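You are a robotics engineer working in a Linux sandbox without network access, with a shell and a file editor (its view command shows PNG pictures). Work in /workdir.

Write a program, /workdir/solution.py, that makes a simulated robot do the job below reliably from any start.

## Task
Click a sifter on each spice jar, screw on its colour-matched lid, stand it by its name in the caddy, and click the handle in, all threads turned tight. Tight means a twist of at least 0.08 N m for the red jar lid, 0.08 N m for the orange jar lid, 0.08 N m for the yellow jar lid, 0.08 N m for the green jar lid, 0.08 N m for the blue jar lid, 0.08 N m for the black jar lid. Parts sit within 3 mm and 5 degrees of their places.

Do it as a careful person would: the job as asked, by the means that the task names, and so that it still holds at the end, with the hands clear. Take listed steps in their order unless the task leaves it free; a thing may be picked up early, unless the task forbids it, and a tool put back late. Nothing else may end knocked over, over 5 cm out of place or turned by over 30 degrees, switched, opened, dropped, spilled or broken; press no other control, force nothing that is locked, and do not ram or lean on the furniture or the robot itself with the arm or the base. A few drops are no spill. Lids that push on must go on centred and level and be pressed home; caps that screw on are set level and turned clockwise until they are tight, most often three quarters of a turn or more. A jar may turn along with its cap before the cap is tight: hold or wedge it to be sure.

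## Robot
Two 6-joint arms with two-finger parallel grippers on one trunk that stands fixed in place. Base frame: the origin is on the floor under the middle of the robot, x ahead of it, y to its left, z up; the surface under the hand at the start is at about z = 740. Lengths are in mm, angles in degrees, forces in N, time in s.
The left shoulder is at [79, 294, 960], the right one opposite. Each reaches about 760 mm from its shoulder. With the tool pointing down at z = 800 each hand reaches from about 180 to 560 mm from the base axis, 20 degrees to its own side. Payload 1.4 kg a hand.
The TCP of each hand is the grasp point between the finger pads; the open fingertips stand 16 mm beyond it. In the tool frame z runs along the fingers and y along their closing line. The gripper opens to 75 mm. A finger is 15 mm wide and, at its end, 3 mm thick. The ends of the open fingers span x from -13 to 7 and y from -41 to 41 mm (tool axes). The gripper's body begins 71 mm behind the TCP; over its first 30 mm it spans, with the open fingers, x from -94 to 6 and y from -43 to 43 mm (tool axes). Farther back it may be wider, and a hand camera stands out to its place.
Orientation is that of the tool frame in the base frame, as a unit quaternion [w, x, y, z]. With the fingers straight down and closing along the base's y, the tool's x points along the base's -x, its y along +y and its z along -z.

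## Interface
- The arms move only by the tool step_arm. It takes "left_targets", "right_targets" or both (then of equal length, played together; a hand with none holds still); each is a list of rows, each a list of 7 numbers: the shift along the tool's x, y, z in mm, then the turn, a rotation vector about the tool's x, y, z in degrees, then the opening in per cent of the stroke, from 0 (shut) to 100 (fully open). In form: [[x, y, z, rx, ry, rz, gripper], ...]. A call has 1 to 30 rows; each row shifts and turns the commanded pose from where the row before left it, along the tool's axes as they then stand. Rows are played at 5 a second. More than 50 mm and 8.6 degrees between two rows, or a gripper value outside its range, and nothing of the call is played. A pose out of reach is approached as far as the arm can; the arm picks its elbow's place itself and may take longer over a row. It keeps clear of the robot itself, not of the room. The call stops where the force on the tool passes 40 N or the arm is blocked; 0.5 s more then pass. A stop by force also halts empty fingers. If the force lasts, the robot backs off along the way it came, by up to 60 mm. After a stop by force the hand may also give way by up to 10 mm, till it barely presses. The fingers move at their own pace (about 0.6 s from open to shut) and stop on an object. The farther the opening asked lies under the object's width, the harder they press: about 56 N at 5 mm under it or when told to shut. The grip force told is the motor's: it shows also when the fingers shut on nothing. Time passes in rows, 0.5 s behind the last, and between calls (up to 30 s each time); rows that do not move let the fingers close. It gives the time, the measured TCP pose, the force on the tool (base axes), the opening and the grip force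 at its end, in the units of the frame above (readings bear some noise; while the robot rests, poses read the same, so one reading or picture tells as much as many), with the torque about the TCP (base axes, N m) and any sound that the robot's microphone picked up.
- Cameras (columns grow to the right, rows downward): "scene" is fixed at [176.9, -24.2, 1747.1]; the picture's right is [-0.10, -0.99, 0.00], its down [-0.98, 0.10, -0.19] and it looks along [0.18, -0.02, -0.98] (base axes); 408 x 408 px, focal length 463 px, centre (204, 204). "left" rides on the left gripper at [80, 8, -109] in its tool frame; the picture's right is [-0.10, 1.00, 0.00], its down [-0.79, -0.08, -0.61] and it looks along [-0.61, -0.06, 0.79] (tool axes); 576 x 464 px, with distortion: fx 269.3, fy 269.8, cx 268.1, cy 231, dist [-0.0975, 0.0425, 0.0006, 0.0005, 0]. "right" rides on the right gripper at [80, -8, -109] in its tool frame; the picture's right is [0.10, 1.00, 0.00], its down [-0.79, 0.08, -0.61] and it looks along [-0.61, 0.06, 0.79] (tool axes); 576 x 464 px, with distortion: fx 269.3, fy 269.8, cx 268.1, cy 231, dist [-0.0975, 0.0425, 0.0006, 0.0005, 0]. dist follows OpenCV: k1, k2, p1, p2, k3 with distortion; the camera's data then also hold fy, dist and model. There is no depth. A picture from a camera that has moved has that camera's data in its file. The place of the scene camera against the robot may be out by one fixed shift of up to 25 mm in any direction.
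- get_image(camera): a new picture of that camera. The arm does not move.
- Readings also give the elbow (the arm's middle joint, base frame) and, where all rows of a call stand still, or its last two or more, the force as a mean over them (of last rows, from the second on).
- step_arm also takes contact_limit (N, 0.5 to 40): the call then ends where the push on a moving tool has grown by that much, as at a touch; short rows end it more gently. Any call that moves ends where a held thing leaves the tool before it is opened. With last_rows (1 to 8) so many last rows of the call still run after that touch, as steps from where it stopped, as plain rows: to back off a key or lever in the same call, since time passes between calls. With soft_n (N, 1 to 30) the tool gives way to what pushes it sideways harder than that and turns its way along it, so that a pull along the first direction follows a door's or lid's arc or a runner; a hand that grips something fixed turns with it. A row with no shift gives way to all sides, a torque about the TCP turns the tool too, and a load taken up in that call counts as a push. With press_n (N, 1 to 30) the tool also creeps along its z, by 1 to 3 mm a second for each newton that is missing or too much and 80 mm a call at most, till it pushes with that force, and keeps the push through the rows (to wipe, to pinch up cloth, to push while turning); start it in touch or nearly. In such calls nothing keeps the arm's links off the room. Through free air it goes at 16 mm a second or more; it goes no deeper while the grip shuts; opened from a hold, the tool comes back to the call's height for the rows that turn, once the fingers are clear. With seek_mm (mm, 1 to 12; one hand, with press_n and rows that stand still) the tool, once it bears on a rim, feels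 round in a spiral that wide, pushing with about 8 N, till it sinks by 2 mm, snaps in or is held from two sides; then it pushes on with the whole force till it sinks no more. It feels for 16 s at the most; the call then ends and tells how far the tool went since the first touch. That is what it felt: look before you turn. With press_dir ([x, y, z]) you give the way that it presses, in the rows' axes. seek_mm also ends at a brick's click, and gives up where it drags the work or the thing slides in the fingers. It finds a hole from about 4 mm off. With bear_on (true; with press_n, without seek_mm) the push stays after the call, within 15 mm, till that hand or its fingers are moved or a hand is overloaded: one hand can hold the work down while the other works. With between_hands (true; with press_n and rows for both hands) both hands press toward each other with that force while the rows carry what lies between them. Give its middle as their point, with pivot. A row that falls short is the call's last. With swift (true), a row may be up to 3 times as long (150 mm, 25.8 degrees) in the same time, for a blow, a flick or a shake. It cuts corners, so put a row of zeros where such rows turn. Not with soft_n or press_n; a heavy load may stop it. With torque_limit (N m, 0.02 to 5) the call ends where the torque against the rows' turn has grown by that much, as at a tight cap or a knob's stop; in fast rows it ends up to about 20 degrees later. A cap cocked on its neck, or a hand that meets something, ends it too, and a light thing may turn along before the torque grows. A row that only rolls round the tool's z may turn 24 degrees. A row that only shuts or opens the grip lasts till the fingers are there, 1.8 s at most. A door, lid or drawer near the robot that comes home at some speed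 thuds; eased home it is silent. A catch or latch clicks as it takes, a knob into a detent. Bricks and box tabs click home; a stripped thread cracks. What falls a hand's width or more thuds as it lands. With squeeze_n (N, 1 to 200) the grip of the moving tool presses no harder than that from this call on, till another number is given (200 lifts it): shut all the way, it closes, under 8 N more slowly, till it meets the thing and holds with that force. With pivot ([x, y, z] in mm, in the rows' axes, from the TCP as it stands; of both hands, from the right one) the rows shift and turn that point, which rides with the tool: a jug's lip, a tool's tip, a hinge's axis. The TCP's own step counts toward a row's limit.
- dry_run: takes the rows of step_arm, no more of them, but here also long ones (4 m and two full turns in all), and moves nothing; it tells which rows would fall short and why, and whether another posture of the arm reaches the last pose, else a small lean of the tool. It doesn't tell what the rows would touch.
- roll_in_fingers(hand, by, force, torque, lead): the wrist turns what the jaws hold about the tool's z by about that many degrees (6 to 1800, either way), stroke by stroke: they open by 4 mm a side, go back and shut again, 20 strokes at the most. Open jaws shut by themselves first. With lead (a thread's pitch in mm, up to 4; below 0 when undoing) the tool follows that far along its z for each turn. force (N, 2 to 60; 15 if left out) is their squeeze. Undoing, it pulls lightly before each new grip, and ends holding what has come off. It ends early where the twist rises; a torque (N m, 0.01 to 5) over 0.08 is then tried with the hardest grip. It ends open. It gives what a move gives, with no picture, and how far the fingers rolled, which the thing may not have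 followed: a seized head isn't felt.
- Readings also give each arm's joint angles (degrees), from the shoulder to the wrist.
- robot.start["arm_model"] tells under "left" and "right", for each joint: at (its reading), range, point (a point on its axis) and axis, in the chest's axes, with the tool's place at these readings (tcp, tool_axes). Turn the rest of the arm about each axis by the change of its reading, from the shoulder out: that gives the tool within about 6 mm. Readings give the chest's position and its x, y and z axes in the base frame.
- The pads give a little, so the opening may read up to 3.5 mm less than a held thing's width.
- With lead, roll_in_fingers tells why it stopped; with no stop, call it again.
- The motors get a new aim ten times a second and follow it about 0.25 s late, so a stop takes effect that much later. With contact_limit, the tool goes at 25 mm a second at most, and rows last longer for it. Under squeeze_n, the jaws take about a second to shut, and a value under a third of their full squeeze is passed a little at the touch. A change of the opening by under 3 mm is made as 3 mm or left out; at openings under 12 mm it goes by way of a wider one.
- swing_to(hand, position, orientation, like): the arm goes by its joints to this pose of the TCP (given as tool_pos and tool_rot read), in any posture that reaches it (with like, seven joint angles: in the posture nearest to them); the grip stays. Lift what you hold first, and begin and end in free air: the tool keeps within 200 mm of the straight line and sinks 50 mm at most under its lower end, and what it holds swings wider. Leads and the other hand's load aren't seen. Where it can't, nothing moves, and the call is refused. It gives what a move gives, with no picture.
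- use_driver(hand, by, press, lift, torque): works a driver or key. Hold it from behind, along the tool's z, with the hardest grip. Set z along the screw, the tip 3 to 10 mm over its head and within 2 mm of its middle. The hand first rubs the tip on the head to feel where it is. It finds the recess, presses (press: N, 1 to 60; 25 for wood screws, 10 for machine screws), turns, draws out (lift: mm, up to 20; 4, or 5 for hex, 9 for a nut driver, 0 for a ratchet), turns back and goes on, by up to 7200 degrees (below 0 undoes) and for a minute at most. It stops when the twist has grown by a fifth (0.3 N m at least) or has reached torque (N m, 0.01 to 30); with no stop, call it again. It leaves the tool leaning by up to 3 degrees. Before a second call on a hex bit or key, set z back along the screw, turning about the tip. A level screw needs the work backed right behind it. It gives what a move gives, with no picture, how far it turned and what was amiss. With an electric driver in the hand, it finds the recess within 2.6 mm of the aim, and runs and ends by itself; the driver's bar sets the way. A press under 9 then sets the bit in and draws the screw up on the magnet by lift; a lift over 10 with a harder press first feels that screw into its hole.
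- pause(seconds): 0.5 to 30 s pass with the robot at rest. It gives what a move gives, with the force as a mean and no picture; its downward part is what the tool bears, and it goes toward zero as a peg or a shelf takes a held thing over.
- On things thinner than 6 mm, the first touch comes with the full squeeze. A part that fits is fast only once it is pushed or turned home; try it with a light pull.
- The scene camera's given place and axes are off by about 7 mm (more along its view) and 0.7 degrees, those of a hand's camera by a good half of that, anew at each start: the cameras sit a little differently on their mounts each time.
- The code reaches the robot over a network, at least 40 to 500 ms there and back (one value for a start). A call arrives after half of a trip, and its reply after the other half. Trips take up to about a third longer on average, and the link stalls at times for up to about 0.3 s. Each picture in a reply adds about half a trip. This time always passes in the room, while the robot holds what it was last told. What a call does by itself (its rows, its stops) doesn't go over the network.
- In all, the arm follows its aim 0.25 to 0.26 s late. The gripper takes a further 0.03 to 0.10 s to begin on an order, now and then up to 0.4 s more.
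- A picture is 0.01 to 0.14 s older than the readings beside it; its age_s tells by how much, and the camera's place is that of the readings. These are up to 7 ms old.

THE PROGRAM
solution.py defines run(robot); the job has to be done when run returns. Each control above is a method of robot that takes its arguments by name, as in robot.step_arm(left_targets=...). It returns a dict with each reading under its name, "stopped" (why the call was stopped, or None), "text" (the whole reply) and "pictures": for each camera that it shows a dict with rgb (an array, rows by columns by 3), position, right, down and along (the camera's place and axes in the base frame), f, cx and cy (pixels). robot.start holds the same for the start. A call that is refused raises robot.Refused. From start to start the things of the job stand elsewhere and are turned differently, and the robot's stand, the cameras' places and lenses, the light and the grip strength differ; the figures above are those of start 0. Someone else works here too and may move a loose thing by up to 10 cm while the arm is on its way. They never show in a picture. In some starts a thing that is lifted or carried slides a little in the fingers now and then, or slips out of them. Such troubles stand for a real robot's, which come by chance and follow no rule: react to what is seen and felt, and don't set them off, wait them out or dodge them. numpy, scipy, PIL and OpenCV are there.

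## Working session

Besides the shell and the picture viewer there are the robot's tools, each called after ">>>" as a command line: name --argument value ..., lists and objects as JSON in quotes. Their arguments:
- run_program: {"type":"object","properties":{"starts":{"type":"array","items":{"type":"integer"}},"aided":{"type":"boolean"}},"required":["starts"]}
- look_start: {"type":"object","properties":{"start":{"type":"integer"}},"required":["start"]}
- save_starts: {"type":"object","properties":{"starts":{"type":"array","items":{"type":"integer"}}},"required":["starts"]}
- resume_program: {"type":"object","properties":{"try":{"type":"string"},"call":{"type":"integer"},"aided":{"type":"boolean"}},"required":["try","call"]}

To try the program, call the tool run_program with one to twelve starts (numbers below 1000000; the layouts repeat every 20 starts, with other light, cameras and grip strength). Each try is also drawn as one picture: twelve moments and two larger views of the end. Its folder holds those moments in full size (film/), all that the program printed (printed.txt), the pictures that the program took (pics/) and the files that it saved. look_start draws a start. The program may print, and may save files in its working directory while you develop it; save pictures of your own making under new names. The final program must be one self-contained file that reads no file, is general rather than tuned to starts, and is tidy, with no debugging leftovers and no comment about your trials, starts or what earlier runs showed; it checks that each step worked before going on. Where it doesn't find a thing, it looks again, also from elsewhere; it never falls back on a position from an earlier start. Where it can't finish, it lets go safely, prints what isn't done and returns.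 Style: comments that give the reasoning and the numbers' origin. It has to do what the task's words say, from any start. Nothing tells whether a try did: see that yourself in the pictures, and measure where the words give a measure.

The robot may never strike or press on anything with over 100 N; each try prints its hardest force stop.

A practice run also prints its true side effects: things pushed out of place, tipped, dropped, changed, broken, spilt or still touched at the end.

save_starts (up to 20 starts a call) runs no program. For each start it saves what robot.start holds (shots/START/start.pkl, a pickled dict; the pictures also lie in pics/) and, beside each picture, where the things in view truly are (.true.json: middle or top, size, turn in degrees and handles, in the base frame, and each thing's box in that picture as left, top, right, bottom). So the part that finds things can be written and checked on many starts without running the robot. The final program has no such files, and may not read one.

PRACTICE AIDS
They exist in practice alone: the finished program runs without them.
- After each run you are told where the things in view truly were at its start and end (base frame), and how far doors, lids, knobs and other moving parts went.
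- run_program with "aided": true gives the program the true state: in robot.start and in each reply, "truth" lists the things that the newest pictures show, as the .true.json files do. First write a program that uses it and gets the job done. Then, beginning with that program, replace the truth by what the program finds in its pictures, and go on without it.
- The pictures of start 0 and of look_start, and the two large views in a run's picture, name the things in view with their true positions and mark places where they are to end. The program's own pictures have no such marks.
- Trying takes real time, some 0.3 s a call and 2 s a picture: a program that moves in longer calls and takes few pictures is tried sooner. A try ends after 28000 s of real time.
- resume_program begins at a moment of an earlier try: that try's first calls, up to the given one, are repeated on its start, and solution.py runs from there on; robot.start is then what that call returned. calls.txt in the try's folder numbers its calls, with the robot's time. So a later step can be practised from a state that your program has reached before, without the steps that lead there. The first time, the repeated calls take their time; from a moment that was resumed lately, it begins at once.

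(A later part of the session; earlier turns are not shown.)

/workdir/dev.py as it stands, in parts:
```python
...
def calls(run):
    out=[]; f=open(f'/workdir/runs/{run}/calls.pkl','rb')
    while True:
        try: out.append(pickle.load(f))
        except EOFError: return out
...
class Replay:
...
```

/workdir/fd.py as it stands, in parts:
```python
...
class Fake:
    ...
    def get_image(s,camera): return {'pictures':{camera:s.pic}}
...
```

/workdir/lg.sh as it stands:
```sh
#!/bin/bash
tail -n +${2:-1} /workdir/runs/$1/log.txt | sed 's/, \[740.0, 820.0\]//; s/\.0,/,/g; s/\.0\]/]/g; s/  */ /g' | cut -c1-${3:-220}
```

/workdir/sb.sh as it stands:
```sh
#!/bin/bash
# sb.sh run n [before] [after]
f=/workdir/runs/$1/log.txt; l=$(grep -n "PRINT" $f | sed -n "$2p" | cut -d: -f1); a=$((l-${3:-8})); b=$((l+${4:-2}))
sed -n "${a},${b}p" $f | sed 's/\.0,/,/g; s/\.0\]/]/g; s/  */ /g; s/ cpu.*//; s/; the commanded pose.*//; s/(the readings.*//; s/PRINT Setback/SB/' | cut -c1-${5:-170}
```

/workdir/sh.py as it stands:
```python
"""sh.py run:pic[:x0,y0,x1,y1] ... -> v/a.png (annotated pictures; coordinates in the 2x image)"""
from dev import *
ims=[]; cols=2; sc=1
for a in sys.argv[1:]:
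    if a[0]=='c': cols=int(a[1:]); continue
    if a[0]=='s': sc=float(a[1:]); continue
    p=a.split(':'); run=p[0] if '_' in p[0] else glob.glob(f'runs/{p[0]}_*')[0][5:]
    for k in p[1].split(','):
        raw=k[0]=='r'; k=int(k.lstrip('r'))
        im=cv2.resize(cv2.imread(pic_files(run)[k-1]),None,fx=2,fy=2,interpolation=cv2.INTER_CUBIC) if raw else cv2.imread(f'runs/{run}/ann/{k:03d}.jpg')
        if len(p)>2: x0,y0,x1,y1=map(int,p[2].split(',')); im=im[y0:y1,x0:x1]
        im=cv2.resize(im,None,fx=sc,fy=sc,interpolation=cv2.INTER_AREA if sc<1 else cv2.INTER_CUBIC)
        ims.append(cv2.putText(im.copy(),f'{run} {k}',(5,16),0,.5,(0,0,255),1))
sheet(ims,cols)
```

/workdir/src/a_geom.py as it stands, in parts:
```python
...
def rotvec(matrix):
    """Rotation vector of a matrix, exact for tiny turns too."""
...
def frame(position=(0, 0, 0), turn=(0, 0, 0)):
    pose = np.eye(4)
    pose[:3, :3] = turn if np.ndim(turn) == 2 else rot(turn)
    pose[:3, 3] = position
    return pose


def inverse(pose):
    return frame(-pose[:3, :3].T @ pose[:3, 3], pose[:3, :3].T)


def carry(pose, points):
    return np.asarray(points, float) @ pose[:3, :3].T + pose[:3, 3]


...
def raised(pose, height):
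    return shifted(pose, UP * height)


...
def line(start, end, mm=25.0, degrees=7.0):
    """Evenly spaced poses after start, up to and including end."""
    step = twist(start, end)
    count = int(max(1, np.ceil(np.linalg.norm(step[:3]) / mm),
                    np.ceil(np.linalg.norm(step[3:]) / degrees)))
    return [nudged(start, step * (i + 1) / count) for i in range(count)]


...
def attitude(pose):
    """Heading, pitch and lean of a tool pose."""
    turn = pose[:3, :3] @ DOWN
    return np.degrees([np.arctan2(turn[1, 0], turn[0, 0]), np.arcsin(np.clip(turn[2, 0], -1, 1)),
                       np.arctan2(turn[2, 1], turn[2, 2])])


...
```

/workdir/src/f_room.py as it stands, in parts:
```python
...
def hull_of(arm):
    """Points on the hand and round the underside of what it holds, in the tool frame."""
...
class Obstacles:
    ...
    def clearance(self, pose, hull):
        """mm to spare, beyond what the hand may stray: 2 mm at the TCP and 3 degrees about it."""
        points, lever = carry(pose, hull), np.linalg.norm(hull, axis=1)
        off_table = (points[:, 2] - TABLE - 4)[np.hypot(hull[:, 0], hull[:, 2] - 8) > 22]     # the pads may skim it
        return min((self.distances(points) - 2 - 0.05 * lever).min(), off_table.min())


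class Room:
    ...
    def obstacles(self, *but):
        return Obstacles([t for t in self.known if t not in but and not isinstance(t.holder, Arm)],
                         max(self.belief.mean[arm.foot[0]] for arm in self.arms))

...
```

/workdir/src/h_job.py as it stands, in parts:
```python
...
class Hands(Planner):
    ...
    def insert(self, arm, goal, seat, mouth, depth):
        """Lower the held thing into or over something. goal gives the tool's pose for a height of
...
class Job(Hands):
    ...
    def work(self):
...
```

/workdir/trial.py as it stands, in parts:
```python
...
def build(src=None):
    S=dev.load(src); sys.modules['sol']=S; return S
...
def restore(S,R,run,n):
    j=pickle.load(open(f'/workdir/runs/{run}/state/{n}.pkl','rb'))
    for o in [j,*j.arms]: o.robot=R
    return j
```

View /workdir/v/a.png

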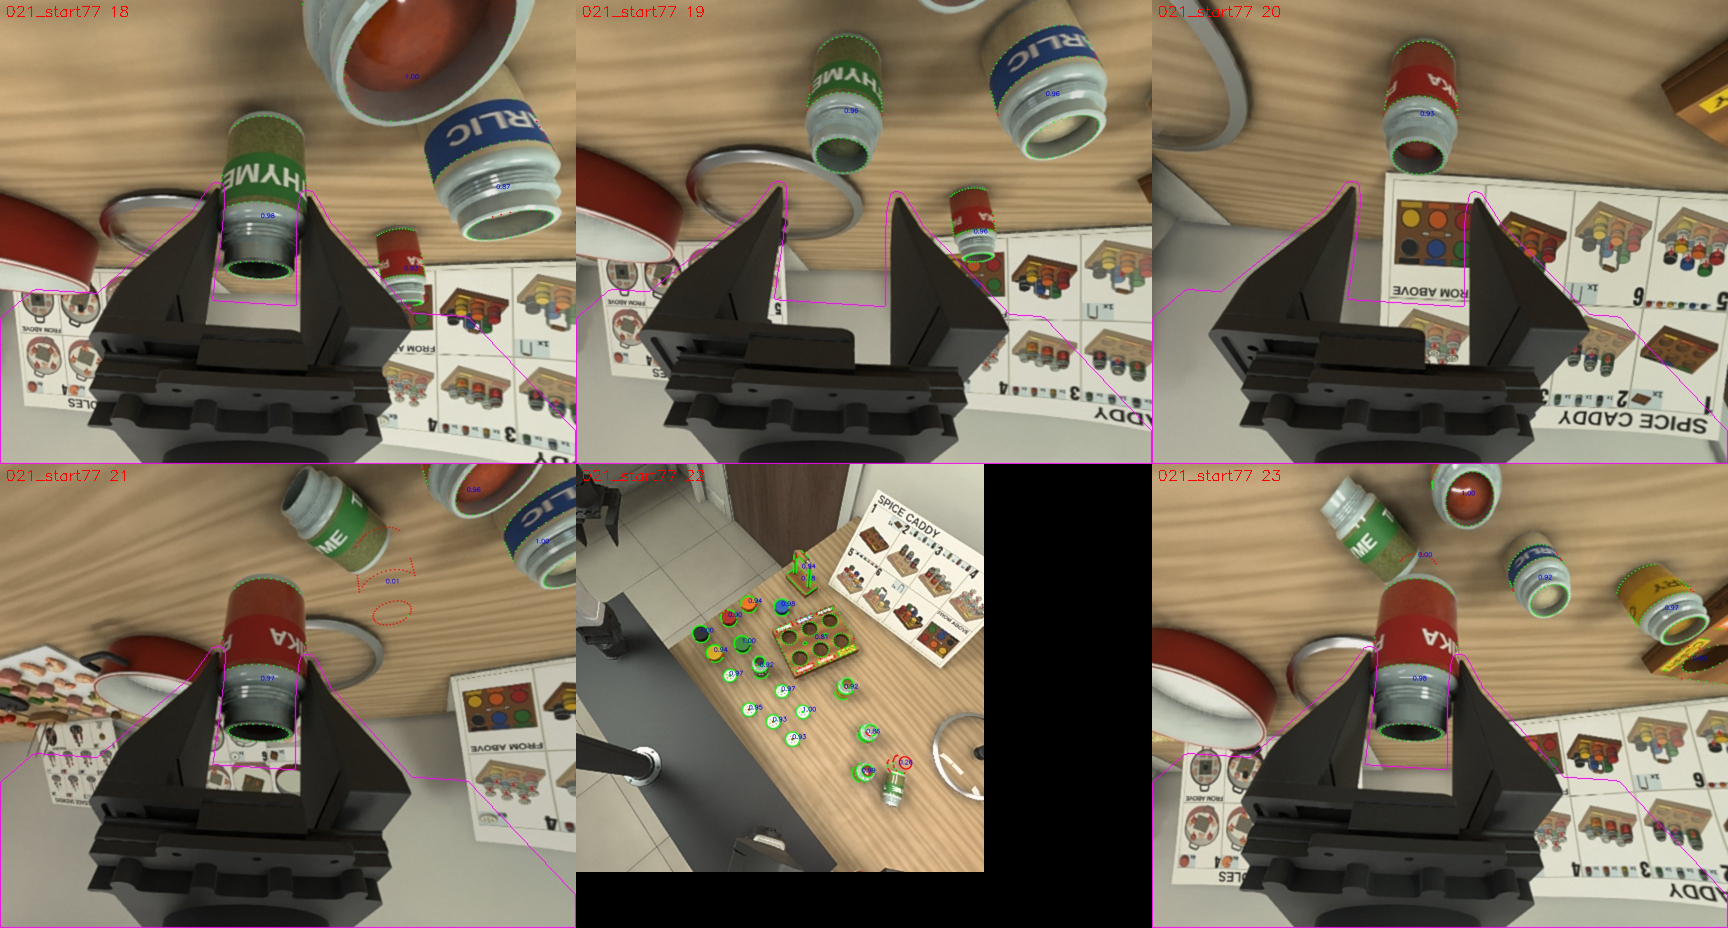

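```bash
cd /workdir; cat rv.py; cat > t16.py <<'E'
import sys,trial,dev,numpy as np
run=sys.argv[1]; n=int(sys.argv[2]); call=int(sys.argv[3])
S=trial.build(open(f'runs/{run}/src.py').read())
R=dev.Replay(run); R.n=n; R.kk=sum(c[0]=='get_image' for c in R.c[:n+1])-1
j=trial.restore(S,R,run,n)
g=S.Arm.glide
def gl(a,poses,rest=0):
    if R.n+1==call:
        hull=S.hull_of(a); ob=j.obstacles()
        for p in poses: print(p[:3,3].round(),S.attitude(p).round(),'low',S.carry(p,hull)[:,2].min().round(),'clear',round(ob.clearance(p,hull)))
        print([(str(t),t.at.round()) for t in j.jars])
    return g(a,poses,rest)
S.Arm.glide=gl
R.stop=call+1
try: j.work()
except dev.End: pass
C=dev.calls(run); print(np.array(C[call][1].get('right_targets') or C[call][1]['left_targets']))
E
python t16.py 021_start77 53 61
```

```text
"""replay a run with its own source; returns the job and all surveys"""
from dev import *
import trial, copy
def replay(run,mode=None,src=None,stop=10**9,log=os.devnull,on=None):
    S=trial.build(src or open(f'/workdir/runs/{run}/src.py').read()); R=Replay(run,stop); out=[]
    trial.instrument(S,R,open(log,'w'),pics=False,snap=False)
    st=S.Room.study
    def study(s,sv):
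        r=st(s,sv); out.append((sv,{t:t.pose() for t in s.known}))
        if on: on(S,s,sv,R)
        return r
    S.Room.study=study; j=S.Job(R)
    try: (mode or (lambda j:j.work()))(j)
    except End: pass
    return S,j,out
def handle_mode(j):
    S=sys.modules['sol']; j.get_bearings(); t=j.caddy.pose()@S.frame(S.UP*S.HANDLE_FLOOR)
    o=[(mm,a,g,tt) for a in j.arms for mm,g,tt in j.handle_grasps(a,t)]
    try: j.fit_handle(*max(o,key=lambda o:o[0])[1:])
    except Exception: pass
def state_at(run,n,mode=None):
    S,j,out=replay(run,mode,stop=n+1)
    for o in [j,*j.arms]: o.robot=None
    os.makedirs(f'/workdir/runs/{run}/state',exist_ok=True); pickle.dump(j,open(f'/workdir/runs/{run}/state/{n}.pkl','wb'))
[ 622. -260.  800.] [ 4. 29.  1.] low 745.0 clear 1
[ 622. -260.  815.] [ 4. 29.  1.] low 760.0 clear 16
[ 622. -260.  837.] [ 4. 29.  1.] low 782.0 clear 38
[ 622. -260.  861.] [ 4. 29.  1.] low 807.0 clear 63
[ 622. -260.  883.] [ 4. 29.  1.] low 828.0 clear 84
[ 622. -260.  898.] [ 4. 29.  1.] low 844.0 clear 100
[ 622. -260.  904.] [ 4. 29.  1.] low 849.0 clear 105
[ 620. -263.  904.] [ 3. 29.  1.] low 849.0 clear 105
[ 614. -271.  904.] [ 3. 29.  0.] low 849.0 clear 105
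[ 605. -285.  904.] [ 1. 29.  0.] low 849.0 clear 105
[ 591. -303.  904.] [-1. 29.  0.] low 850.0 clear 106
[ 574. -324.  905.] [-3. 29.  0.] low 850.0 clear 94
[ 554. -346.  905.] [-6. 29.  0.] low 851.0 clear 69
[ 531. -368.  906.] [-8. 29.  0.] low 851.0 clear 44
[ 506. -388.  906.] [-11.  29.   0.] low 851.0 clear 29
[ 480. -406.  906.] [-14.  29.   0.] low 852.0 clear 27
[ 455. -421.  907.] [-17.  29.   0.] low 852.0 clear 28
[ 431. -433.  907.] [-20.  29.   0.] low 853.0 clear 29
[ 410. -442.  908.] [-22.  29.   0.] low 853.0 clear 36
[ 393. -448.  908.] [-24.  29.   0.] low 854.0 clear 48
[ 380. -452.  908.] [-25.  29.   0.] low 854.0 clear 57
[ 372. -454.  908.] [-26.  29.   0.] low 854.0 clear 64
[ 370. -455.  908.] [-27.  29.   0.] low 854.0 clear 66
[('green jar', array([ 453., -385.,  740.])), ('blue jar', array([ 444., -276.,  740.])), ('black jar', array([345.,  45., 740.])), ('red jar', array([ 626., -259.,  740.])), ('orange jar', array([ 369., -340.,  740.])), ('yellow jar', array([ 484., -150.,  740.]))]
[[-18.9   -0.6  -21.    -0.04  -2.78  -0.27   0.  ]
 [ -6.1   -0.1  -13.9   -0.     0.    -0.     0.  ]
 [ -8.8   -0.2  -20.1   -0.    -0.    -0.     0.  ]
 [ -9.7   -0.1  -22.3   -0.    -0.01  -0.     0.  ]
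 [ -1.1   -0.2   -8.4    0.03   1.49  -0.03   0.  ]
 [ -6.    -0.1  -13.9   -0.     0.01   0.     0.  ]
 [ -2.1   -0.    -4.9   -0.    -0.     0.     0.  ]
 [ -3.8   -7.4   -8.8    0.28  -1.44   0.72   0.  ]
 [  5.6   -9.7   -2.4    0.42   0.02   0.9    0.  ]
 [  9.3  -13.1   -4.     0.59   0.03   1.26   0.  ]
 [ 12.5  -18.7   -5.5    1.24   0.03   1.68   0.  ]
 [ 15.3  -20.6   -6.6    1.04   0.07   2.05   0.  ]
 [ 17.5  -22.7   -7.6    1.19   0.08   2.33   0.  ]
 [ 19.   -23.6   -8.2    1.28   0.09   2.53   0.  ]
 [ 19.8  -23.4   -8.6    1.33   0.09   2.62   0.  ]
 [ 19.8  -21.9   -8.5    1.34   0.09   3.02   0.  ]
 [ 18.9  -20.5   -8.3    1.27   0.09   2.5    0.  ]
 [ 17.4  -18.    -7.6    1.18   0.08   2.4    0.  ]
 [ 15.2  -15.1   -6.6    1.03   0.08   2.01   0.  ]
 [ 12.4  -11.9   -5.4    0.85   0.06   1.74   0.  ]
 [  9.2   -8.4   -4.1    0.56   0.04   1.22   0.  ]
 [  5.7   -5.5   -2.4    0.46   0.03   0.75   0.  ]
 [  2.    -1.7   -0.9    0.11   0.04   0.25   0.  ]]
```

```bash
cd /workdir
cat > solution.py <<'E'
import sys; sys.path.insert(0,'/workdir')
import dev
def run(robot):
    C=dev.calls('021_start77')
    def show():
        r=robot.get_image(camera='scene')
        print([(t['name'],t.get('middle')) for t in r['truth'] if 'thyme' in t['name']])
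    show()
    r=robot.step_arm(**C[61][1]); print(r['right_tool_pos'],r['stopped'],r.get('heard'))
    show()
E
grep -n "MOVED\|PRINT" runs/020_start67/log.txt | head -5 | cut -c1-250
```

```text
9:[16|46]   pic 7 right n=14 sup=0.98 dhand [15.8  9.4  0.8] MOVED caddy[ 0.3 -4.6 -0. ];stand[ 0.5 -4.6  0. ];green jar[ 0.1 -4.1  0. ];black jar[ 0.1 -4.2 -0. ];red jar[ 0.1 -4.3  0. ];orange jar[ 0.1 -4.   0. ];yellow jar[ 0.3 -4.1  0. ];green lid
10:[18|48]   pic 8 right n=9 sup=0.95 dhand [-2.6  2.2 -0.6] MOVED green jar[-3.8 -1.3  0. ];black jar[-4.9 -2.  -0. ];red jar[-4.1 -2.  -0. ];orange jar[-5.2 -0.4  0. ] cpu 0.3
31:[44|109] PRINT Setback: the right arm stopped short: stopped in row 17 (right hand): the force on the tool passed its limit at 40 N (the readings are from after the stop); the commanded pose is now the measured one.
41:[58|139] PRINT The green jar can't be found.
129:[195|440] PRINT Setback: the sifter doesn't lie in the fingers as it should.
```

>>> resume_program --try "021_start77" --call 60 --aided true

```text
start 77: the program ran to its end; ended at 161 s after 3 calls; force stops 0; side effects: paprika jar is still touched; picture: runs/022_start77/film.png
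truly, at the start (base frame, mm): spice caddy middle [507.0, 11.0, 755.0], turned -16.0 degrees; paprika jar middle [608.0, -262.0, 780.0], turned -156.0 degrees; cayenne jar middle [352.0, -342.0, 780.0], turned 72.0 degrees; curry jar middle [467.0, -153.0, 780.0], turned 67.0 degrees; thyme jar middle [582.0, -163.0, 780.0], turned 102.0 degrees; garlic jar middle [427.0, -279.0, 780.0], turned -95.0 degrees; pepper jar middle [522.0, -273.0, 780.0], turned 82.0 degrees; sifter middle [273.0, -163.0, 745.0], turned -92.0 degrees; red jar lid middle [361.0, 235.0, 751.0], turned -91.0 degrees; sifter middle [343.0, -125.0, 745.0], turned -96.0 degrees; orange jar lid middle [436.0, 234.0, 751.0], turned -87.0 degrees; sifter middle [234.0, -26.0, 745.0], turned -90.0 degrees; yellow jar lid middle [260.0, 169.0, 751.0], turned -75.0 degrees; sifter middle [263.0, -94.0, 745.0], turned -74.0 degrees; green jar lid middle [339.0, 140.0, 751.0], turned 178.0 degrees; sifter middle [336.0, -43.0, 745.0], turned -22.0 degrees
truly, at the end (base frame, mm): spice caddy middle [507.0, 11.0, 755.0], turned -16.0 degrees; paprika jar middle [358.0, -459.0, 893.0], turned 173.0 degrees; cayenne jar middle [352.0, -342.0, 780.0], turned 72.0 degrees; curry jar middle [467.0, -153.0, 780.0], turned 67.0 degrees; thyme jar middle [435.0, -387.0, 780.0], turned 75.0 degrees; garlic jar middle [427.0, -279.0, 780.0], turned -95.0 degrees; pepper jar middle [330.0, 43.0, 780.0], turned 129.0 degrees; sifter middle [273.0, -163.0, 745.0], turned -92.0 degrees; red jar lid middle [361.0, 235.0, 751.0], turned -91.0 degrees; sifter middle [343.0, -125.0, 745.0], turned -96.0 degrees; orange jar lid middle [436.0, 234.0, 751.0], turned -87.0 degrees; sifter middle [234.0, -26.0,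 745.0], turned -90.0 degrees; yellow jar lid middle [260.0, 169.0, 751.0], turned -75.0 degrees; sifter middle [263.0, -94.0, 745.0], turned -74.0 degrees; green jar lid middle [339.0, 140.0, 751.0], turned 178.0 degrees; sifter middle [336.0, -43.0, 745.0], turned -22.0 degrees
[('thyme jar', None)]
[355.4, -448.8, 899.4] None None
[('thyme jar', None)]
```

```bash
cd /workdir; cat > solution.py <<'E'
import sys; sys.path.insert(0,'/workdir')
import dev, trial, numpy as np
def run(robot):
    S=trial.build(); C=dev.calls('021_start77')
    def show():
        r=robot.get_image(camera='right'); r2=robot.get_image(camera='scene')
        d={t['name']:t for t in r2['truth']+r['truth']}
        print([{k:v for k,v in t.items() if 'middle' in k} for n,t in d.items() if 'thyme' in n or 'paprika' in n])
    w,x,y,z=robot.start['right_tool_rot']
    from scipy.spatial.transform import Rotation as Ro
    P=[S.frame(robot.start['right_tool_pos'],Ro.from_quat([x,y,z,w]).as_matrix())]
    for r in C[61][1]['right_targets']: P.append(P[-1]@S.frame(r[:3],r[3:6]))
    cur=[P[0]]
    def go(poses):
        rows=[]
        for p in poses:
            for q in S.line(cur[0],p,49,8.5):
                st=S.inverse(cur[0])@q; rows.append([*st[:3,3].round(1),*S.rotvec(st[:3,:3]).round(2),0]); cur[0]=cur[0]@S.frame(rows[-1][:3],rows[-1][3:6])
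        rows=[[float(v) for v in r] for r in rows]
        for i in range(0,len(rows),30): r=robot.step_arm(right_targets=rows[i:i+30])
        return r
    for d in (0,8,14,19,24,29):
        r=go([S.raised(p,-d*min(1,i/6)) for i,p in enumerate(P) if i])
        print(d,r['right_tool_pos'],r['stopped']); show()
        go([S.raised(p,30) for p in P[:6:-1]]); go(S.line(cur[0],P[0],12))
E
```

```text
(no output)
```

>>> resume_program --try "021_start77" --call 60 --aided true

```text
start 77: the program ran to its end; ended at 244 s after 30 calls; force stops 0; side effects: paprika jar is still touched; picture: runs/023_start77/film.png
truly, at the start (base frame, mm): spice caddy middle [507.0, 11.0, 755.0], turned -16.0 degrees; paprika jar middle [608.0, -262.0, 780.0], turned -156.0 degrees; cayenne jar middle [352.0, -342.0, 780.0], turned 72.0 degrees; curry jar middle [467.0, -153.0, 780.0], turned 67.0 degrees; thyme jar middle [582.0, -163.0, 780.0], turned 102.0 degrees; garlic jar middle [427.0, -279.0, 780.0], turned -95.0 degrees; pepper jar middle [522.0, -273.0, 780.0], turned 82.0 degrees; sifter middle [273.0, -163.0, 745.0], turned -92.0 degrees; red jar lid middle [361.0, 235.0, 751.0], turned -91.0 degrees; sifter middle [343.0, -125.0, 745.0], turned -96.0 degrees; orange jar lid middle [436.0, 234.0, 751.0], turned -87.0 degrees; sifter middle [234.0, -26.0, 745.0], turned -90.0 degrees; yellow jar lid middle [260.0, 169.0, 751.0], turned -75.0 degrees; sifter middle [263.0, -94.0, 745.0], turned -74.0 degrees; green jar lid middle [339.0, 140.0, 751.0], turned 178.0 degrees; sifter middle [336.0, -43.0, 745.0], turned -22.0 degrees
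truly, at the end (base frame, mm): spice caddy middle [507.0, 11.0, 755.0], turned -16.0 degrees; paprika jar middle [604.0, -268.0, 781.0], turned -156.0 degrees; curry jar middle [467.0, -153.0, 780.0], turned 67.0 degrees; thyme jar middle [435.0, -387.0, 780.0], turned 75.0 degrees; garlic jar middle [427.0, -279.0, 780.0], turned -95.0 degrees; pepper jar middle [330.0, 43.0, 780.0], turned 129.0 degrees; sifter middle [273.0, -163.0, 745.0], turned -92.0 degrees; red jar lid middle [361.0, 235.0, 751.0], turned -91.0 degrees; sifter middle [343.0, -125.0, 745.0], turned -96.0 degrees; orange jar lid middle [436.0, 234.0, 751.0], turned -87.0 degrees; sifter middle [234.0, -26.0, 745.0], turned -90.0 degrees; yellow jar lid middle [260.0, 169.0, 751.0], turned -75.0 degrees; sifter middle [263.0, -94.0, 745.0], turned -74.0 degrees; green jar lid middle [339.0, 140.0, 751.0], turned 178.0 degrees; sifter middle [336.0, -43.0, 745.0], turned -22.0 degrees; blue jar lid middle [507.0, 161.0, 751.0], turned -89.0 degrees
0 [355.0, -450.3, 900.0] None
[{}, {}]
8 [354.1, -449.7, 892.1] None
[{}, {}]
14 [354.9, -448.3, 885.6] None
[{}, {}]
19 [353.1, -450.0, 881.0] None
[{}, {}]
24 [354.4, -449.4, 876.2] None
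[{}, {}]
29 [352.6, -451.8, 871.7] None
[{}, {}]
```

```bash
cd /workdir; ./sb.sh 021_start77 3 4 3 260; echo; l=$(grep -n "fit_handle" runs/021_start76/log.txt | head -1 | cut -d: -f1); ./lg.sh 021_start76 $l 200 | head -50 | sed 's/ cpu.*//'
```

```text
[229|543] click_sifter sifter black jar L 0 -69.7 -41.8
[229|543] pick L sifter 0 -69.7
[232|554] pic 72 left n=4 sup=0.98 dhand [ 0.1 0.2 -0.2]
[234|557] pic 73 left n=3 sup=0.95 dhand [ 0.2 0.3 -0.2] MISSED sifter
[234|557] SB: the sifter isn't to be seen in its place.
[234|557] overview
[236|565] pic 74 scene n=17 sup=0.92 MOVED sifter[-20.6 -72.1 -0. ]
[236|565] --- next (plan 0.5s)

[728|1402] fit_handle L [ -3.4 0.3 142.8] [0. 0. 7.]
[731|1414] pic 154 left n=2 sup=0.75 dhand [ 0.2 -0.5 0.2]
[732|1416] settled [-0.5 -0.1 0.5] rot [ 0. 0.2 -0.2]
[734|1418] clasped w=16.8 local [ 39.5 6.2 135.4]
[735|1421] insert L caddy 30.0 9.0
[738|1430] pic 155 left n=5 sup=0.77 dhand [ 0.3 0.6 -0.3] held 0.65 d[ 0.2 0.5 -0.1 -0.2 0. 0.1]
[740|1433] pic 156 left n=5 sup=0.85 dhand [ 0. 0.3 -0.4] held 0.51 d[ 0.4 0.2 -0.1 -0.1 0.2 0. ]
[742|1435] pic 157 left n=5 sup=0.78 dhand [-0.4 -0.1 -0.1] held 0.46 d[ 0.3 0.1 -0.1 -0. 0.1 0. ]
[743|1435] pic 158 left n=5 sup=0.79 dhand [-0.1 -0. -0. ] held 0.52 d[ 6.1 0.6 -2.7 -0.1 2.2 0.1]
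[746|1439] settled [-0.1 0.6 0. ] rot [0.4 0.6 0.2]
[749|1445] pic 159 left n=5 sup=0.86 dhand [-0.1 0. 0. ] held 0.50 d[-0.4 -0.2 1.1 0.1 -0.6 0. ]
[753|1450] settled [-0.8 -0.4 -0.8] rot [-0.7 0.2 -0.1]
[756|1456] pic 160 left n=5 sup=0.90 dhand [-0. 0.2 0.2] held 0.51 d[ 0. -0.7 -0.2 0.3 0.2 -0.1]
[760|1461] settled [ 0.4 -0.6 -0. ] rot [0.1 0.4 0.4]
[763|1466] pic 161 left n=5 sup=0.88 dhand [-0.1 0.1 -0.1] held 0.51 d[ 2.6 0.2 0.8 -0.1 0.8 -0. ]
[766|1471] settled [-0.1 -0.3 0.5] rot [ 0.9 -0.1 -0.1]
[769|1476] pic 162 left n=5 sup=0.85 dhand [-0.1 -0. -0.1] held 0.54 d[ 1.9 0.4 -1.3 -0.1 0.6 0.1]
[773|1482] settled [ 0.7 1.2 -0.3] rot [ 0.7 -0.1 0.3]
[776|1487] pic 163 left n=5 sup=0.87 dhand [-0.1 0.1 0.1] held 0.58 d[ 1.5 0.3 1. -0.2 0.4 0.1]
[780|1493] settled [ 1.2 0.9 -0.9] rot [ 0.4 -0.3 0.5]
[783|1498] pic 164 left n=5 sup=0.89 dhand [-0.1 0.1 -0. ] held 0.55 d[ 0.4 -0. 1.2 0.1 -0.3 0. ]
[787|1504] settled [-0.1 -1.3 -0.4] rot [-0.2 -0.1 0.1]
[790|1510] pic 165 left n=5 sup=0.88 dhand [-0.1 0.1 0. ] held 0.55 d[ 0.3 -0.3 0.1 0.1 0.4 -0.1]
[794|1516] settled [ 0.8 -0. 0.2] rot [ 0.3 -0. 0.2]
[795|1520] PRINT Setback: the handle keeps landing on the rim of the caddy.
[795|1520] put_back L
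[795|1520] insert L stand 22.0 4.0
[798|1529] pic 166 left n=2 sup=0.66 dhand [ 0.3 -0.7 0.2] held 0.49 d[-0.7 -0.2 -0.8 0.1 -0.6 -0.1]
[799|1529] pic 167 left n=2 sup=0.70 dhand [-0.2 -0.3 -0.2] held 0.52 d[-0.1 0.4 0. -0.1 -1. 0.1]
[801|1532] pic 168 left n=2 sup=0.65 dhand [ 0. -0.4 -0.1] held 0.53 d[ 0.1 -0.1 -0.3 0.1 -0. 0. ]
[803|1535] pic 169 left n=2 sup=0.71 dhand [ 0. -0.3 -0. ] held 0.63 d[0.1 0. 0.1 0.1 0.1 0. ]
[807|1541] settled [-0.4 1. -0.2] rot [-0. 0.4 0. ]
[810|1546] pic 170 left n=2 sup=0.67 dhand [-0.1 -0.2 -0.1] held 0.54 d[ 0. 0.1 0.5 0.1 -0.3 0.1]
[813|1551] settled [-0.2 -0.1 0. ] rot [0.5 0.2 0.3]
[816|1556] pic 171 left n=2 sup=0.67 dhand [ 0.1 -0.1 0.1] held 0.58 d[ 0.6 0.4 0.2 -0.1 0.1 0.1]
[820|1562] settled [-2.3 0.4 -2. ] rot [ 0.2 1.1 -0.3]
[823|1566] pic 172 left n=2 sup=0.62 dhand [-0. -0. 0.] held 0.53 d[0.9 0.1 0.7 0. 0.4 0. ]
[827|1573] settled [-0.2 -0.5 -1.6] rot [-0.2 -0.1 0. ]
[830|1578] pic 173 left n=2 sup=0.72 dhand [-0. -0.1 0. ] held 0.61 d[-1.5 0.3 -0. -0.2 -0.7 0.1]
[834|1584] settled [ 0.3 0.8 -0.3] rot [ 0.6 0.1 -0.4]
[837|1589] pic 174 left n=2 sup=0.65 dhand [-0. -0.1 -0. ] held 0.54 d[ 1.1 0.3 0.1 -0.1 0.5 0. ]
[839|1592] settled [ 0.2 -0.5 0.1] rot [-0.3 -0.1 -0.4]
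[842|1598] pic 175 left n=2 sup=0.64 dhand [-0. -0. 0.] held 0.53 d[ 1.3 0.7 0.6 -0.3 0.4 0.2]
[846|1603] settled [ 1.7 -0.7 3.8] rot [-0.4 0.2 0.1]
[849|1609] pic 176 left n=2 sup=0.64 dhand [-0. -0. 0.] held 0.53 d[-2.1 -0.3 0.7 0. -0.4 -0. ]
[851|1613] settled [-0.4 -0.4 0.1] rot [0.2 0.3 0. ]
[852|1616] PRINT Setback: the handle keeps landing on the rim of the stand.
[852|1616] put_back L
[852|1616] insert L stand 22.0 4.0
[854|1619] pic 177 left n=2 sup=0.73 dhand [-0.2 -0.2 -0.1] held 0.62 d[-1. -0.2 -0. 0.1 -0.5 -0. ]
```

```bash
cd /workdir; python sh.py c2 s0.8 021_start76:154,155,157,r157
```

```text
(no output)
```

View /workdir/v/a.png

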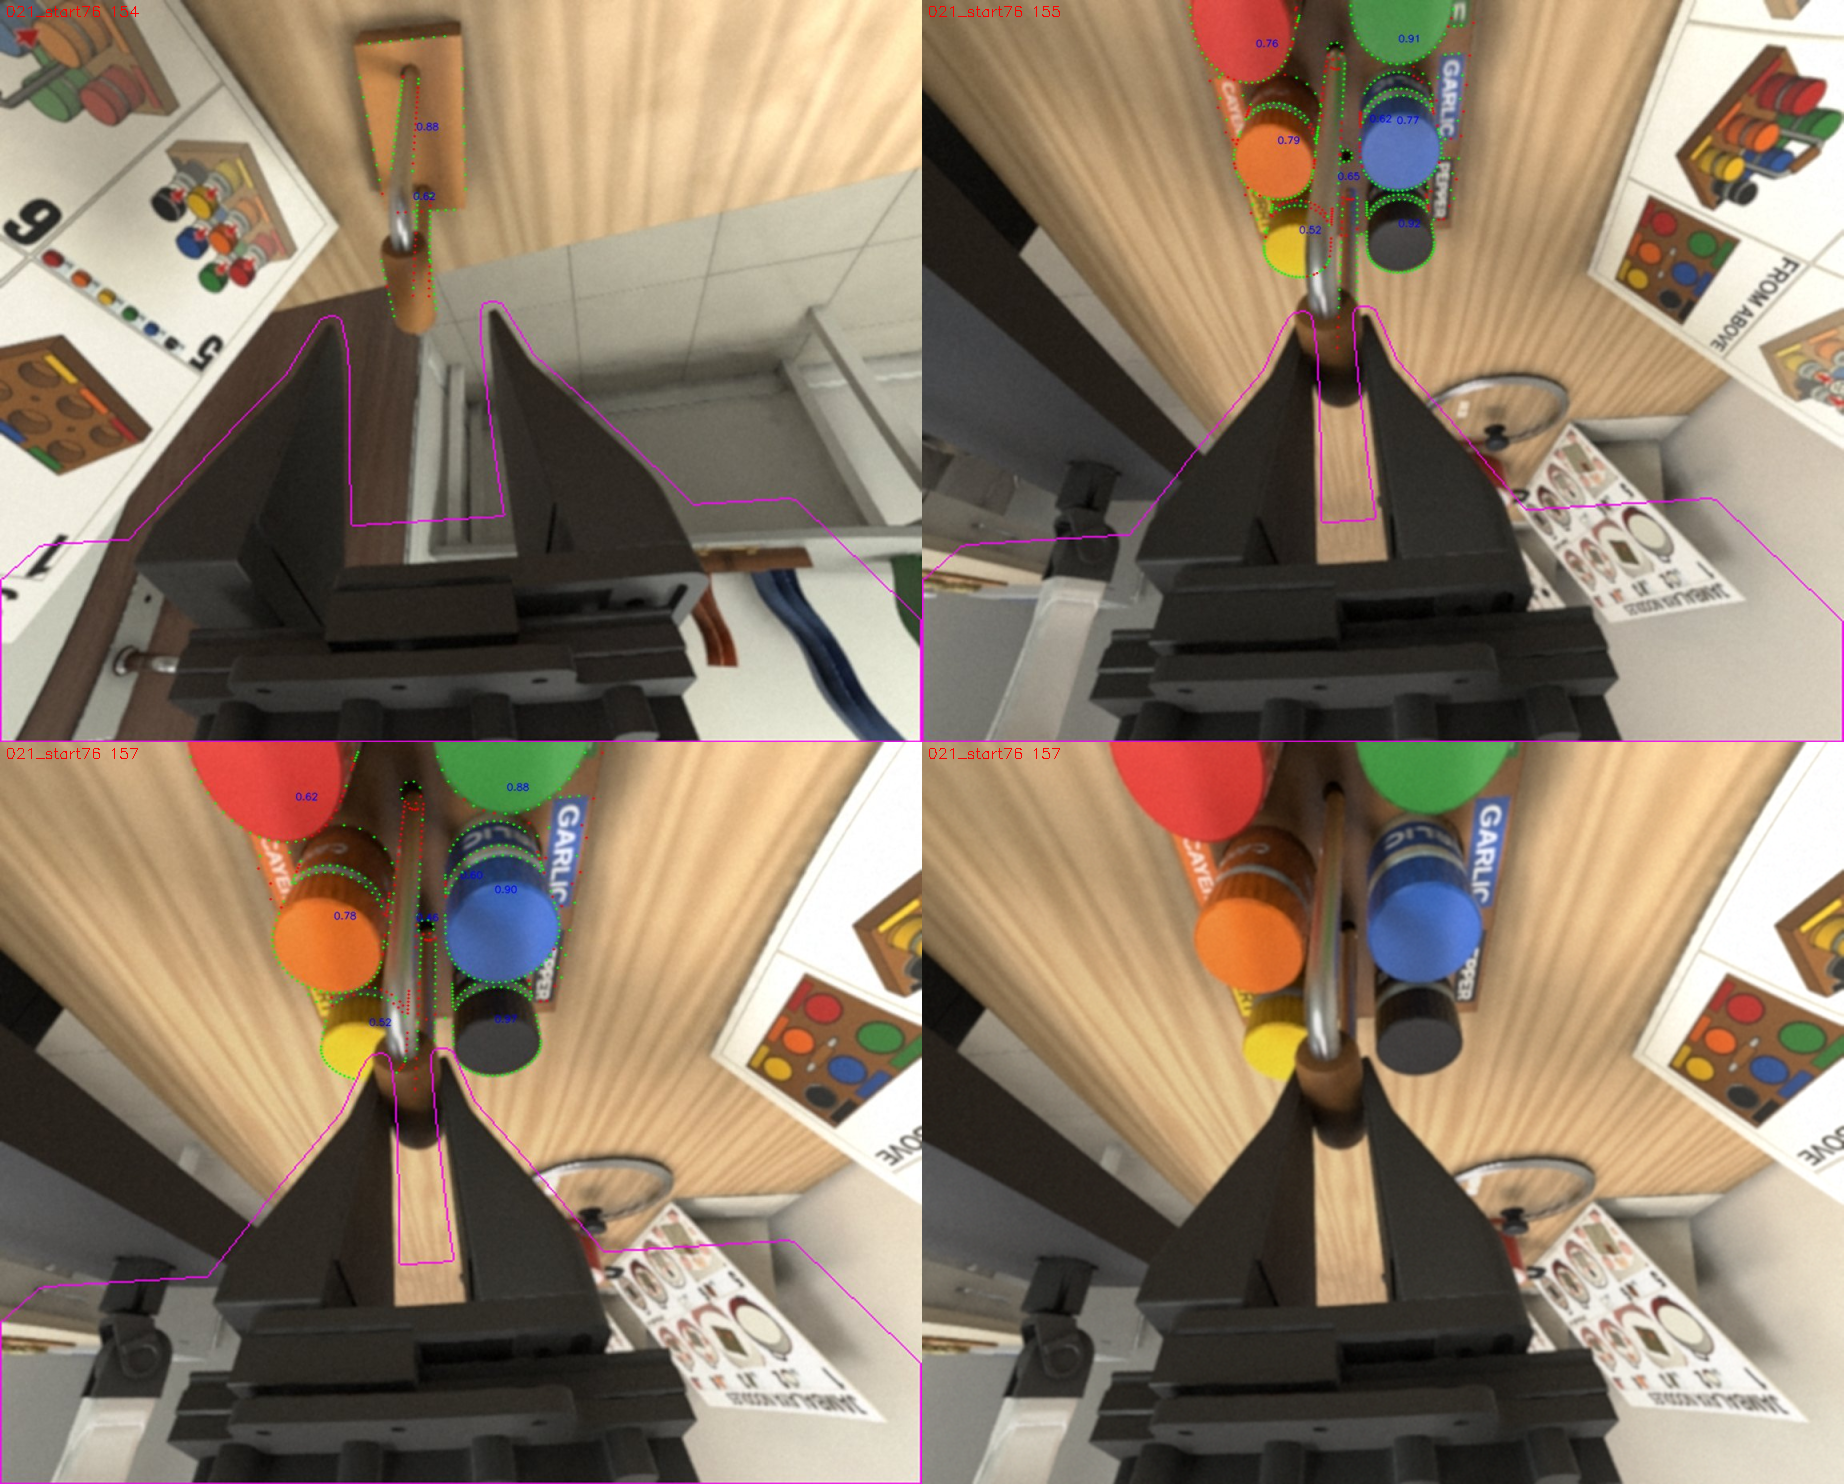

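```bash
cd /workdir; for r in runs/020_start* runs/021_start*; do l=$(grep -n "fit_handle" $r/log.txt | head -1 | cut -d: -f1); [ -z "$l" ] && continue; echo "== $r"; tail -n +$l $r/log.txt | sed 's/ cpu.*//; s/^\[[0-9|]*\] *//; s/  */ /g; s/\.0\]/]/g' | head -22 | awk '/pic/{ s=$2; for(i=1;i<=NF;i++) if($i=="held"){ t=""; for(j=i+1;j<=NF;j++) t=t" "$j; s=s t}; printf "%s | ", s; next} /clasped/{printf "%s | ", $0; next} /bear/{printf "bear%s %s %s | ", $2,$(NF-8),$NF; next} /settled/{printf "S | "; next} /PRINT/{print $0; exit}'; done | cut -c1-620
```

```text
== runs/020_start60
109 | S | clasped w=17.0 local [ -3.2 -54.9 132.3] | 110 0.76 d[-0.1 -0.5 -0.3 0.3 -0.2 -0. ] | 111 0.60 d[-0.1 0.1 0.1 -0.1 -0.1 -0. ] | S | bearF=4 z=10.0 w=17.0 | bearF=0 2.6] w=17.0 | bearF=0 z=8.1 snap | 112 | 113 | PRINT The job is done.
== runs/020_start61
123 | S | clasped w=17.1 local [ 63.1 -64. 106.6] | 124 0.66 d[-0.2 0.5 -0.1 -0.3 -0.2 0.2] | 125 0.66 d[ 0.3 -0. -0.4 0. 0.1 0. ] | PRINT Setback: the caddy isn't to be seen in its place.
== runs/020_start62
160 | S | clasped w=16.9 local [ 16.5 -38.8 138.4] | 161 0.51 d[ 0.7 1.6 0.1 -0.7 0.3 0.1] | 162 0.57 d[ 0.9 -0.4 -0.1 0.2 0.4 -0.1] | S | bearF=4 z=8.9 w=16.8 | bearF=0 z=7.2 snap | 163 | 164 | PRINT The job is done.
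== runs/020_start64
266 | S | clasped w=16.8 local [ 23.4 -64.9 127.6] | PRINT Setback: the left arm stopped short: stopped in row 13 (left hand): the force on the tool passed its limit at 40 N (the readings are from after the stop); the commanded pose is now the measured one.
== runs/020_start65
119 | S | clasped w=16.8 local [ 37.6 110.2 77.4] | 120 0.70 d[-1.3 1.1 -1.6 -0.7 -0. 0.4] MISSED stand | 121 0.77 d[ 0. -0.2 0.2 0.1 -0. -0.1] MISSED stand | S | bearF=4 z=9.9 w=16.8 | bearF=0 z=8.2 snap | 122 | 123 | PRINT The job is done.
== runs/020_start68
145 | S | clasped w=17.0 local [ 35.6 110.9 77.3] | 146 0.77 d[ 0.1 -0.2 0.4 0.1 0.2 -0. ] | 147 0.84 d[-0.1 0. 0.1 -0. 0. 0. ] | S | bearF=4 z=10.4 w=16.7 | bearF=0 z=9.1 snap | 148 | 149 | PRINT The job is done.
== runs/020_start71
114 | S | clasped w=17.0 local [ 20.9 14. 139.8] | 115 0.63 d[-0.6 -0.7 -0.1 0.5 -0.2 -0.1] | 116 0.54 d[-0.3 -0.3 -0.2 0.1 -0.3 -0.1] | S | bearF=4 z=8.8 w=17.0 | bearF=0 z=8.0 snap | 117 | 118 | PRINT The job is done.
== runs/021_start72
127 | S | clasped w=17.0 local [ 22.8 -74.8 119.1] | 128 0.81 d[-0.3 0.5 0.5 -0.2 -0.4 0. ] | 129 0.72 d[ 0.1 0. 0.3 -0. 0. -0. ] | 130 0.65 d[-1. 0.7 0.6 -0.3 -0.3 0.1] | S | 131 0.19 d[ 0. 0. 0. -0. 0. -0.] | 132 0.60 d[-0.4 -5.9 -3.9 2.9 0.3 -0.6] | S | 133 0.27 d[ 0. 0. 0. -0. 0. -0.] | 134 0.64 d[-0.6 -9.5 -7.8 4.8 0.3 -1. ] | S | bearF=8 0.4] w=17.0 | bearF=0 1.6] w=17.0 | bearF=0 z=7.3 snap | 135 | == runs/021_start74
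159 | S | clasped w=16.9 local [29.5 96.4 97.7] | 160 0.84 d[-0.7 1.3 -0.8 -0.8 -0. 0.3] | 161 0.74 d[-0.6 -0.5 1.1 0.3 -0.3 -0. ] | 162 0.76 d[-0.8 -0.3 1. 0.2 -0.3 -0. ] | S | bearF=8 z=10.2 w=16.9 | bearF=0 z=9.7 w=16.8 | bearF=0 hd=8 snap | 163 | 164 | PRINT The job is done.
== runs/021_start76
154 | S | clasped w=16.8 local [ 39.5 6.2 135.4] | 155 0.65 d[ 0.2 0.5 -0.1 -0.2 0. 0.1] | 156 0.51 d[ 0.4 0.2 -0.1 -0.1 0.2 0. ] | 157 0.46 d[ 0.3 0.1 -0.1 -0. 0.1 0. ] | 158 0.52 d[ 6.1 0.6 -2.7 -0.1 2.2 0.1] | S | 159 0.50 d[-0.4 -0.2 1.1 0.1 -0.6 0. ] | S | 160 0.51 d[ 0. -0.7 -0.2 0.3 0.2 -0.1] | S | 161 0.51 d[ 2.6 0.2 0.8 -0.1 0.8 -0. ] | S | 162 0.54 d[ 1.9 0.4 -1.3 -0.1 0.6 0.1] | S | 163 0.58 d[ 1.5 0.3 1. -0.2 0.4 0.1] | S | 164 0.55 d[ 0.4 -0. 1.2 0.1 -0.3 0. ] | S | == runs/021_start78
149 | S | clasped w=16.8 local [ 34.6 -21.2 139.6] | 150 0.57 d[ 0. 0.9 0.1 -0.4 -0.1 0.1] | PRINT Setback: the caddy isn't to be seen in its place.
== runs/021_start79
159 | S | clasped w=16.9 local [ 5.6 -89.9 108.7] | 160 0.79 d[-0.1 1. 0.6 -0.6 0.1 0.1] | 161 0.64 d[ 0. 0. 0.2 0. 0.1 -0. ] | 162 0.55 d[-0.3 0. 0.2 -0. -0.1 -0. ] | S | 163 0.15 d[-0. -0. -0. 0. -0. 0.] | 164 0.55 d[-0.2 -8.4 -8.9 4.7 -0.1 -0.3] | S | bearF=8 z=8.5 w=16.9 | bearF=0 2.2] w=16.9 | bearF=0 z=7.4 snap | 165 | 166 | PRINT The job is done.
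== runs/021_start80
136 | S | clasped w=17.0 local [ -2.2 -54.9 131.8] | 137 0.62 d[-0.7 0. 0.2 0. -0.4 0. ] | 138 0.45 d[ 1. 0.6 -0.4 -0.4 -0.1 0. ] | 139 0.43 d[ 1.3 -0.9 -0.5 0.4 0.5 -0. ] | 140 0.44 d[ 1.9 -1.4 -0.1 0.7 0.9 -0.2] | PRINT Setback: the handle doesn't lie in the fingers as it should.
== runs/021_start81
169 | S | clasped w=16.7 local [ 59.3 67.8 109.1] | 170 0.88 d[-1.2 1.4 0.2 -0.7 -0.4 0.5] | 171 0.80 d[ 0.3 -0.2 -0.2 0.1 0.3 -0. ] | 172 0.84 d[ 0.4 -0.1 -0.4 0. 0.2 -0. ] | S | bearF=8 1.5] w=16.7 | bearF=0 2.7] w=16.7 | bearF=0 hd=-7 snap | 173 | 174 | PRINT The job is done.
== runs/021_start82
132 | S | clasped w=17.0 local [ 3.9 -54.6 132.6] | 133 0.68 d[-0.9 -0.1 -0. 0. -0.4 0. ] | 134 0.67 d[-1.1 0.4 0.4 -0.2 -0.6 0. ] | 135 0.67 d[ 0.5 -0.8 0.1 0.4 0.2 -0. ] | S | bearF=8 ] w=16.9 | bearF=0 z=7.9 snap | 136 | 137 | PRINT The job is done.
== runs/021_start83
144 | S | clasped w=16.9 local [ 30.4 -60.6 125.6] | 145 0.72 d[-1.9 0. 0.1 0. -0.5 -0. ] | 146 0.49 d[ 1.2 0.4 -0.9 -0.2 0.6 0. ] | 147 0.42 d[ 0.5 0.2 -0.3 -0.1 0.2 0.1] | 148 0.47 d[-0.1 0. -0.1 0.1 0.2 0.1] | PRINT Setback: the handle doesn't lie in the fingers as it should.
```

```bash
cd /workdir; for s in 72 79; do l=$(grep -n "fit_handle" runs/021_start$s/log.txt | head -1 | cut -d: -f1); ./lg.sh 021_start$s $l 170 | sed -n 5,20p | sed 's/ cpu.*//'; done;  python sh.py c3 s1 021_start72:130,131,133:300,0,900,500 021_start79:162,163,164:300,0,900,500
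```

```text
[625|1476] insert L caddy 30.0 9.0
[627|1481] pic 128 left n=7 sup=0.82 dhand [-0.1 -0.2 -0.1] held 0.81 d[-0.3 0.5 0.5 -0.2 -0.4 0. ]
[629|1484] pic 129 left n=7 sup=0.76 dhand [ 1.3 1.4 -0.4] held 0.72 d[ 0.1 0. 0.3 -0. 0. -0. ]
[631|1487] pic 130 left n=7 sup=0.82 dhand [ 0.1 -0.3 0.4] held 0.65 d[-1. 0.7 0.6 -0.3 -0.3 0.1]
[633|1492] settled [ 0. -0. 0.2] rot [-0.3 -0.2 0.2]
[636|1498] pic 131 left n=7 sup=0.79 dhand [-0.2 -0.2 0. ] held 0.19 d[ 0. 0. 0. -0. 0. -0.]
[637|1498] pic 132 left n=7 sup=0.79 dhand [ 0. 0. -0.] held 0.60 d[-0.4 -5.9 -3.9 2.9 0.3 -0.6]
[641|1508] settled [-1.1 -0.8 0.4] rot [-0.1 0.6 -0.5]
[644|1514] pic 133 left n=7 sup=0.78 dhand [0.1 0. 0.1] held 0.27 d[ 0. 0. 0. -0. 0. -0.]
[645|1514] pic 134 left n=7 sup=0.78 dhand [-0. -0. -0.] held 0.64 d[-0.6 -9.5 -7.8 4.8 0.3 -1. ]
[647|1521] settled [-0.3 -0.2 -1.1] rot [ 0.4 0.3 -0.3]
[649|1527] bear F=8 miss [ 1. -1.5 0.4] z=9.8 hd=-91 ft [-0.1 1.7 6.3] tq=-0.010 w=17.0 
[649|1527] press_home L [473.6 -60.1 889. ] (20,26,32)
[650|1530] bear F=0 miss [ 2.8 -1.2 1.6] z=8.6 hd=-91 ft [-0.1 -0.7 0.6] tq=0.000 w=17.0 
[651|1534] bear F=0 miss [ 2.4 -1.5 0.3] z=7.3 hd=-91 ft [-0.5 -1.3 -0.1] tq=-0.040 w=17.0 snap
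[654|1538] pic 135 left n=6 sup=0.84 dhand [-0. -0. -0.4]
[760|1414] insert L caddy 30.0 9.0
[762|1418] pic 160 left n=7 sup=0.81 dhand [ 0. -0.1 0.4] held 0.79 d[-0.1 1. 0.6 -0.6 0.1 0.1]
[764|1421] pic 161 left n=7 sup=0.77 dhand [ 1.5 1.7 -0.7] held 0.64 d[ 0. 0. 0.2 0. 0.1 -0. ]
[766|1423] pic 162 left n=7 sup=0.76 dhand [-0.2 -0.6 0.4] held 0.55 d[-0.3 0. 0.2 -0. -0.1 -0. ]
[770|1428] settled [-1. 0.3 -1. ] rot [ 0.3 0. -0.6]
[773|1433] pic 163 left n=7 sup=0.83 dhand [-0.4 -0.4 -0.1] held 0.15 d[-0. -0. -0. 0. -0. 0.]
[774|1433] pic 164 left n=7 sup=0.81 dhand [0. 0. 0.1] held 0.55 d[-0.2 -8.4 -8.9 4.7 -0.1 -0.3]
[777|1439] settled [ 0.1 0.4 -0.9] rot [-0. 0.1 0. ]
[779|1445] bear F=8 miss [ 1.9 0.3 -0.2] z=8.5 hd=-96 ft [ 0.4 -2. 8.8] tq=0.010 w=16.9 
[779|1445] press_home L [517. -64.3 887.1] (20,26,32)
[780|1448] bear F=0 miss [ 0.8 -0.2 2.2] z=9.2 hd=-96 ft [-0.1 0.7 -0.6] tq=-0.040 w=16.9 
[781|1451] bear F=0 miss [ 1.3 -1.5 0.4] z=7.4 hd=-96 ft [-0.9 4.2 -1.9] tq=-0.110 w=16.9 snap
[784|1454] pic 165 left n=6 sup=0.81 dhand [-0.2 0.4 -1.2]
[784|1454] --- next (plan 0.0s)
[784|1454] overview
[787|1462] pic 166 scene n=8 sup=0.71
```

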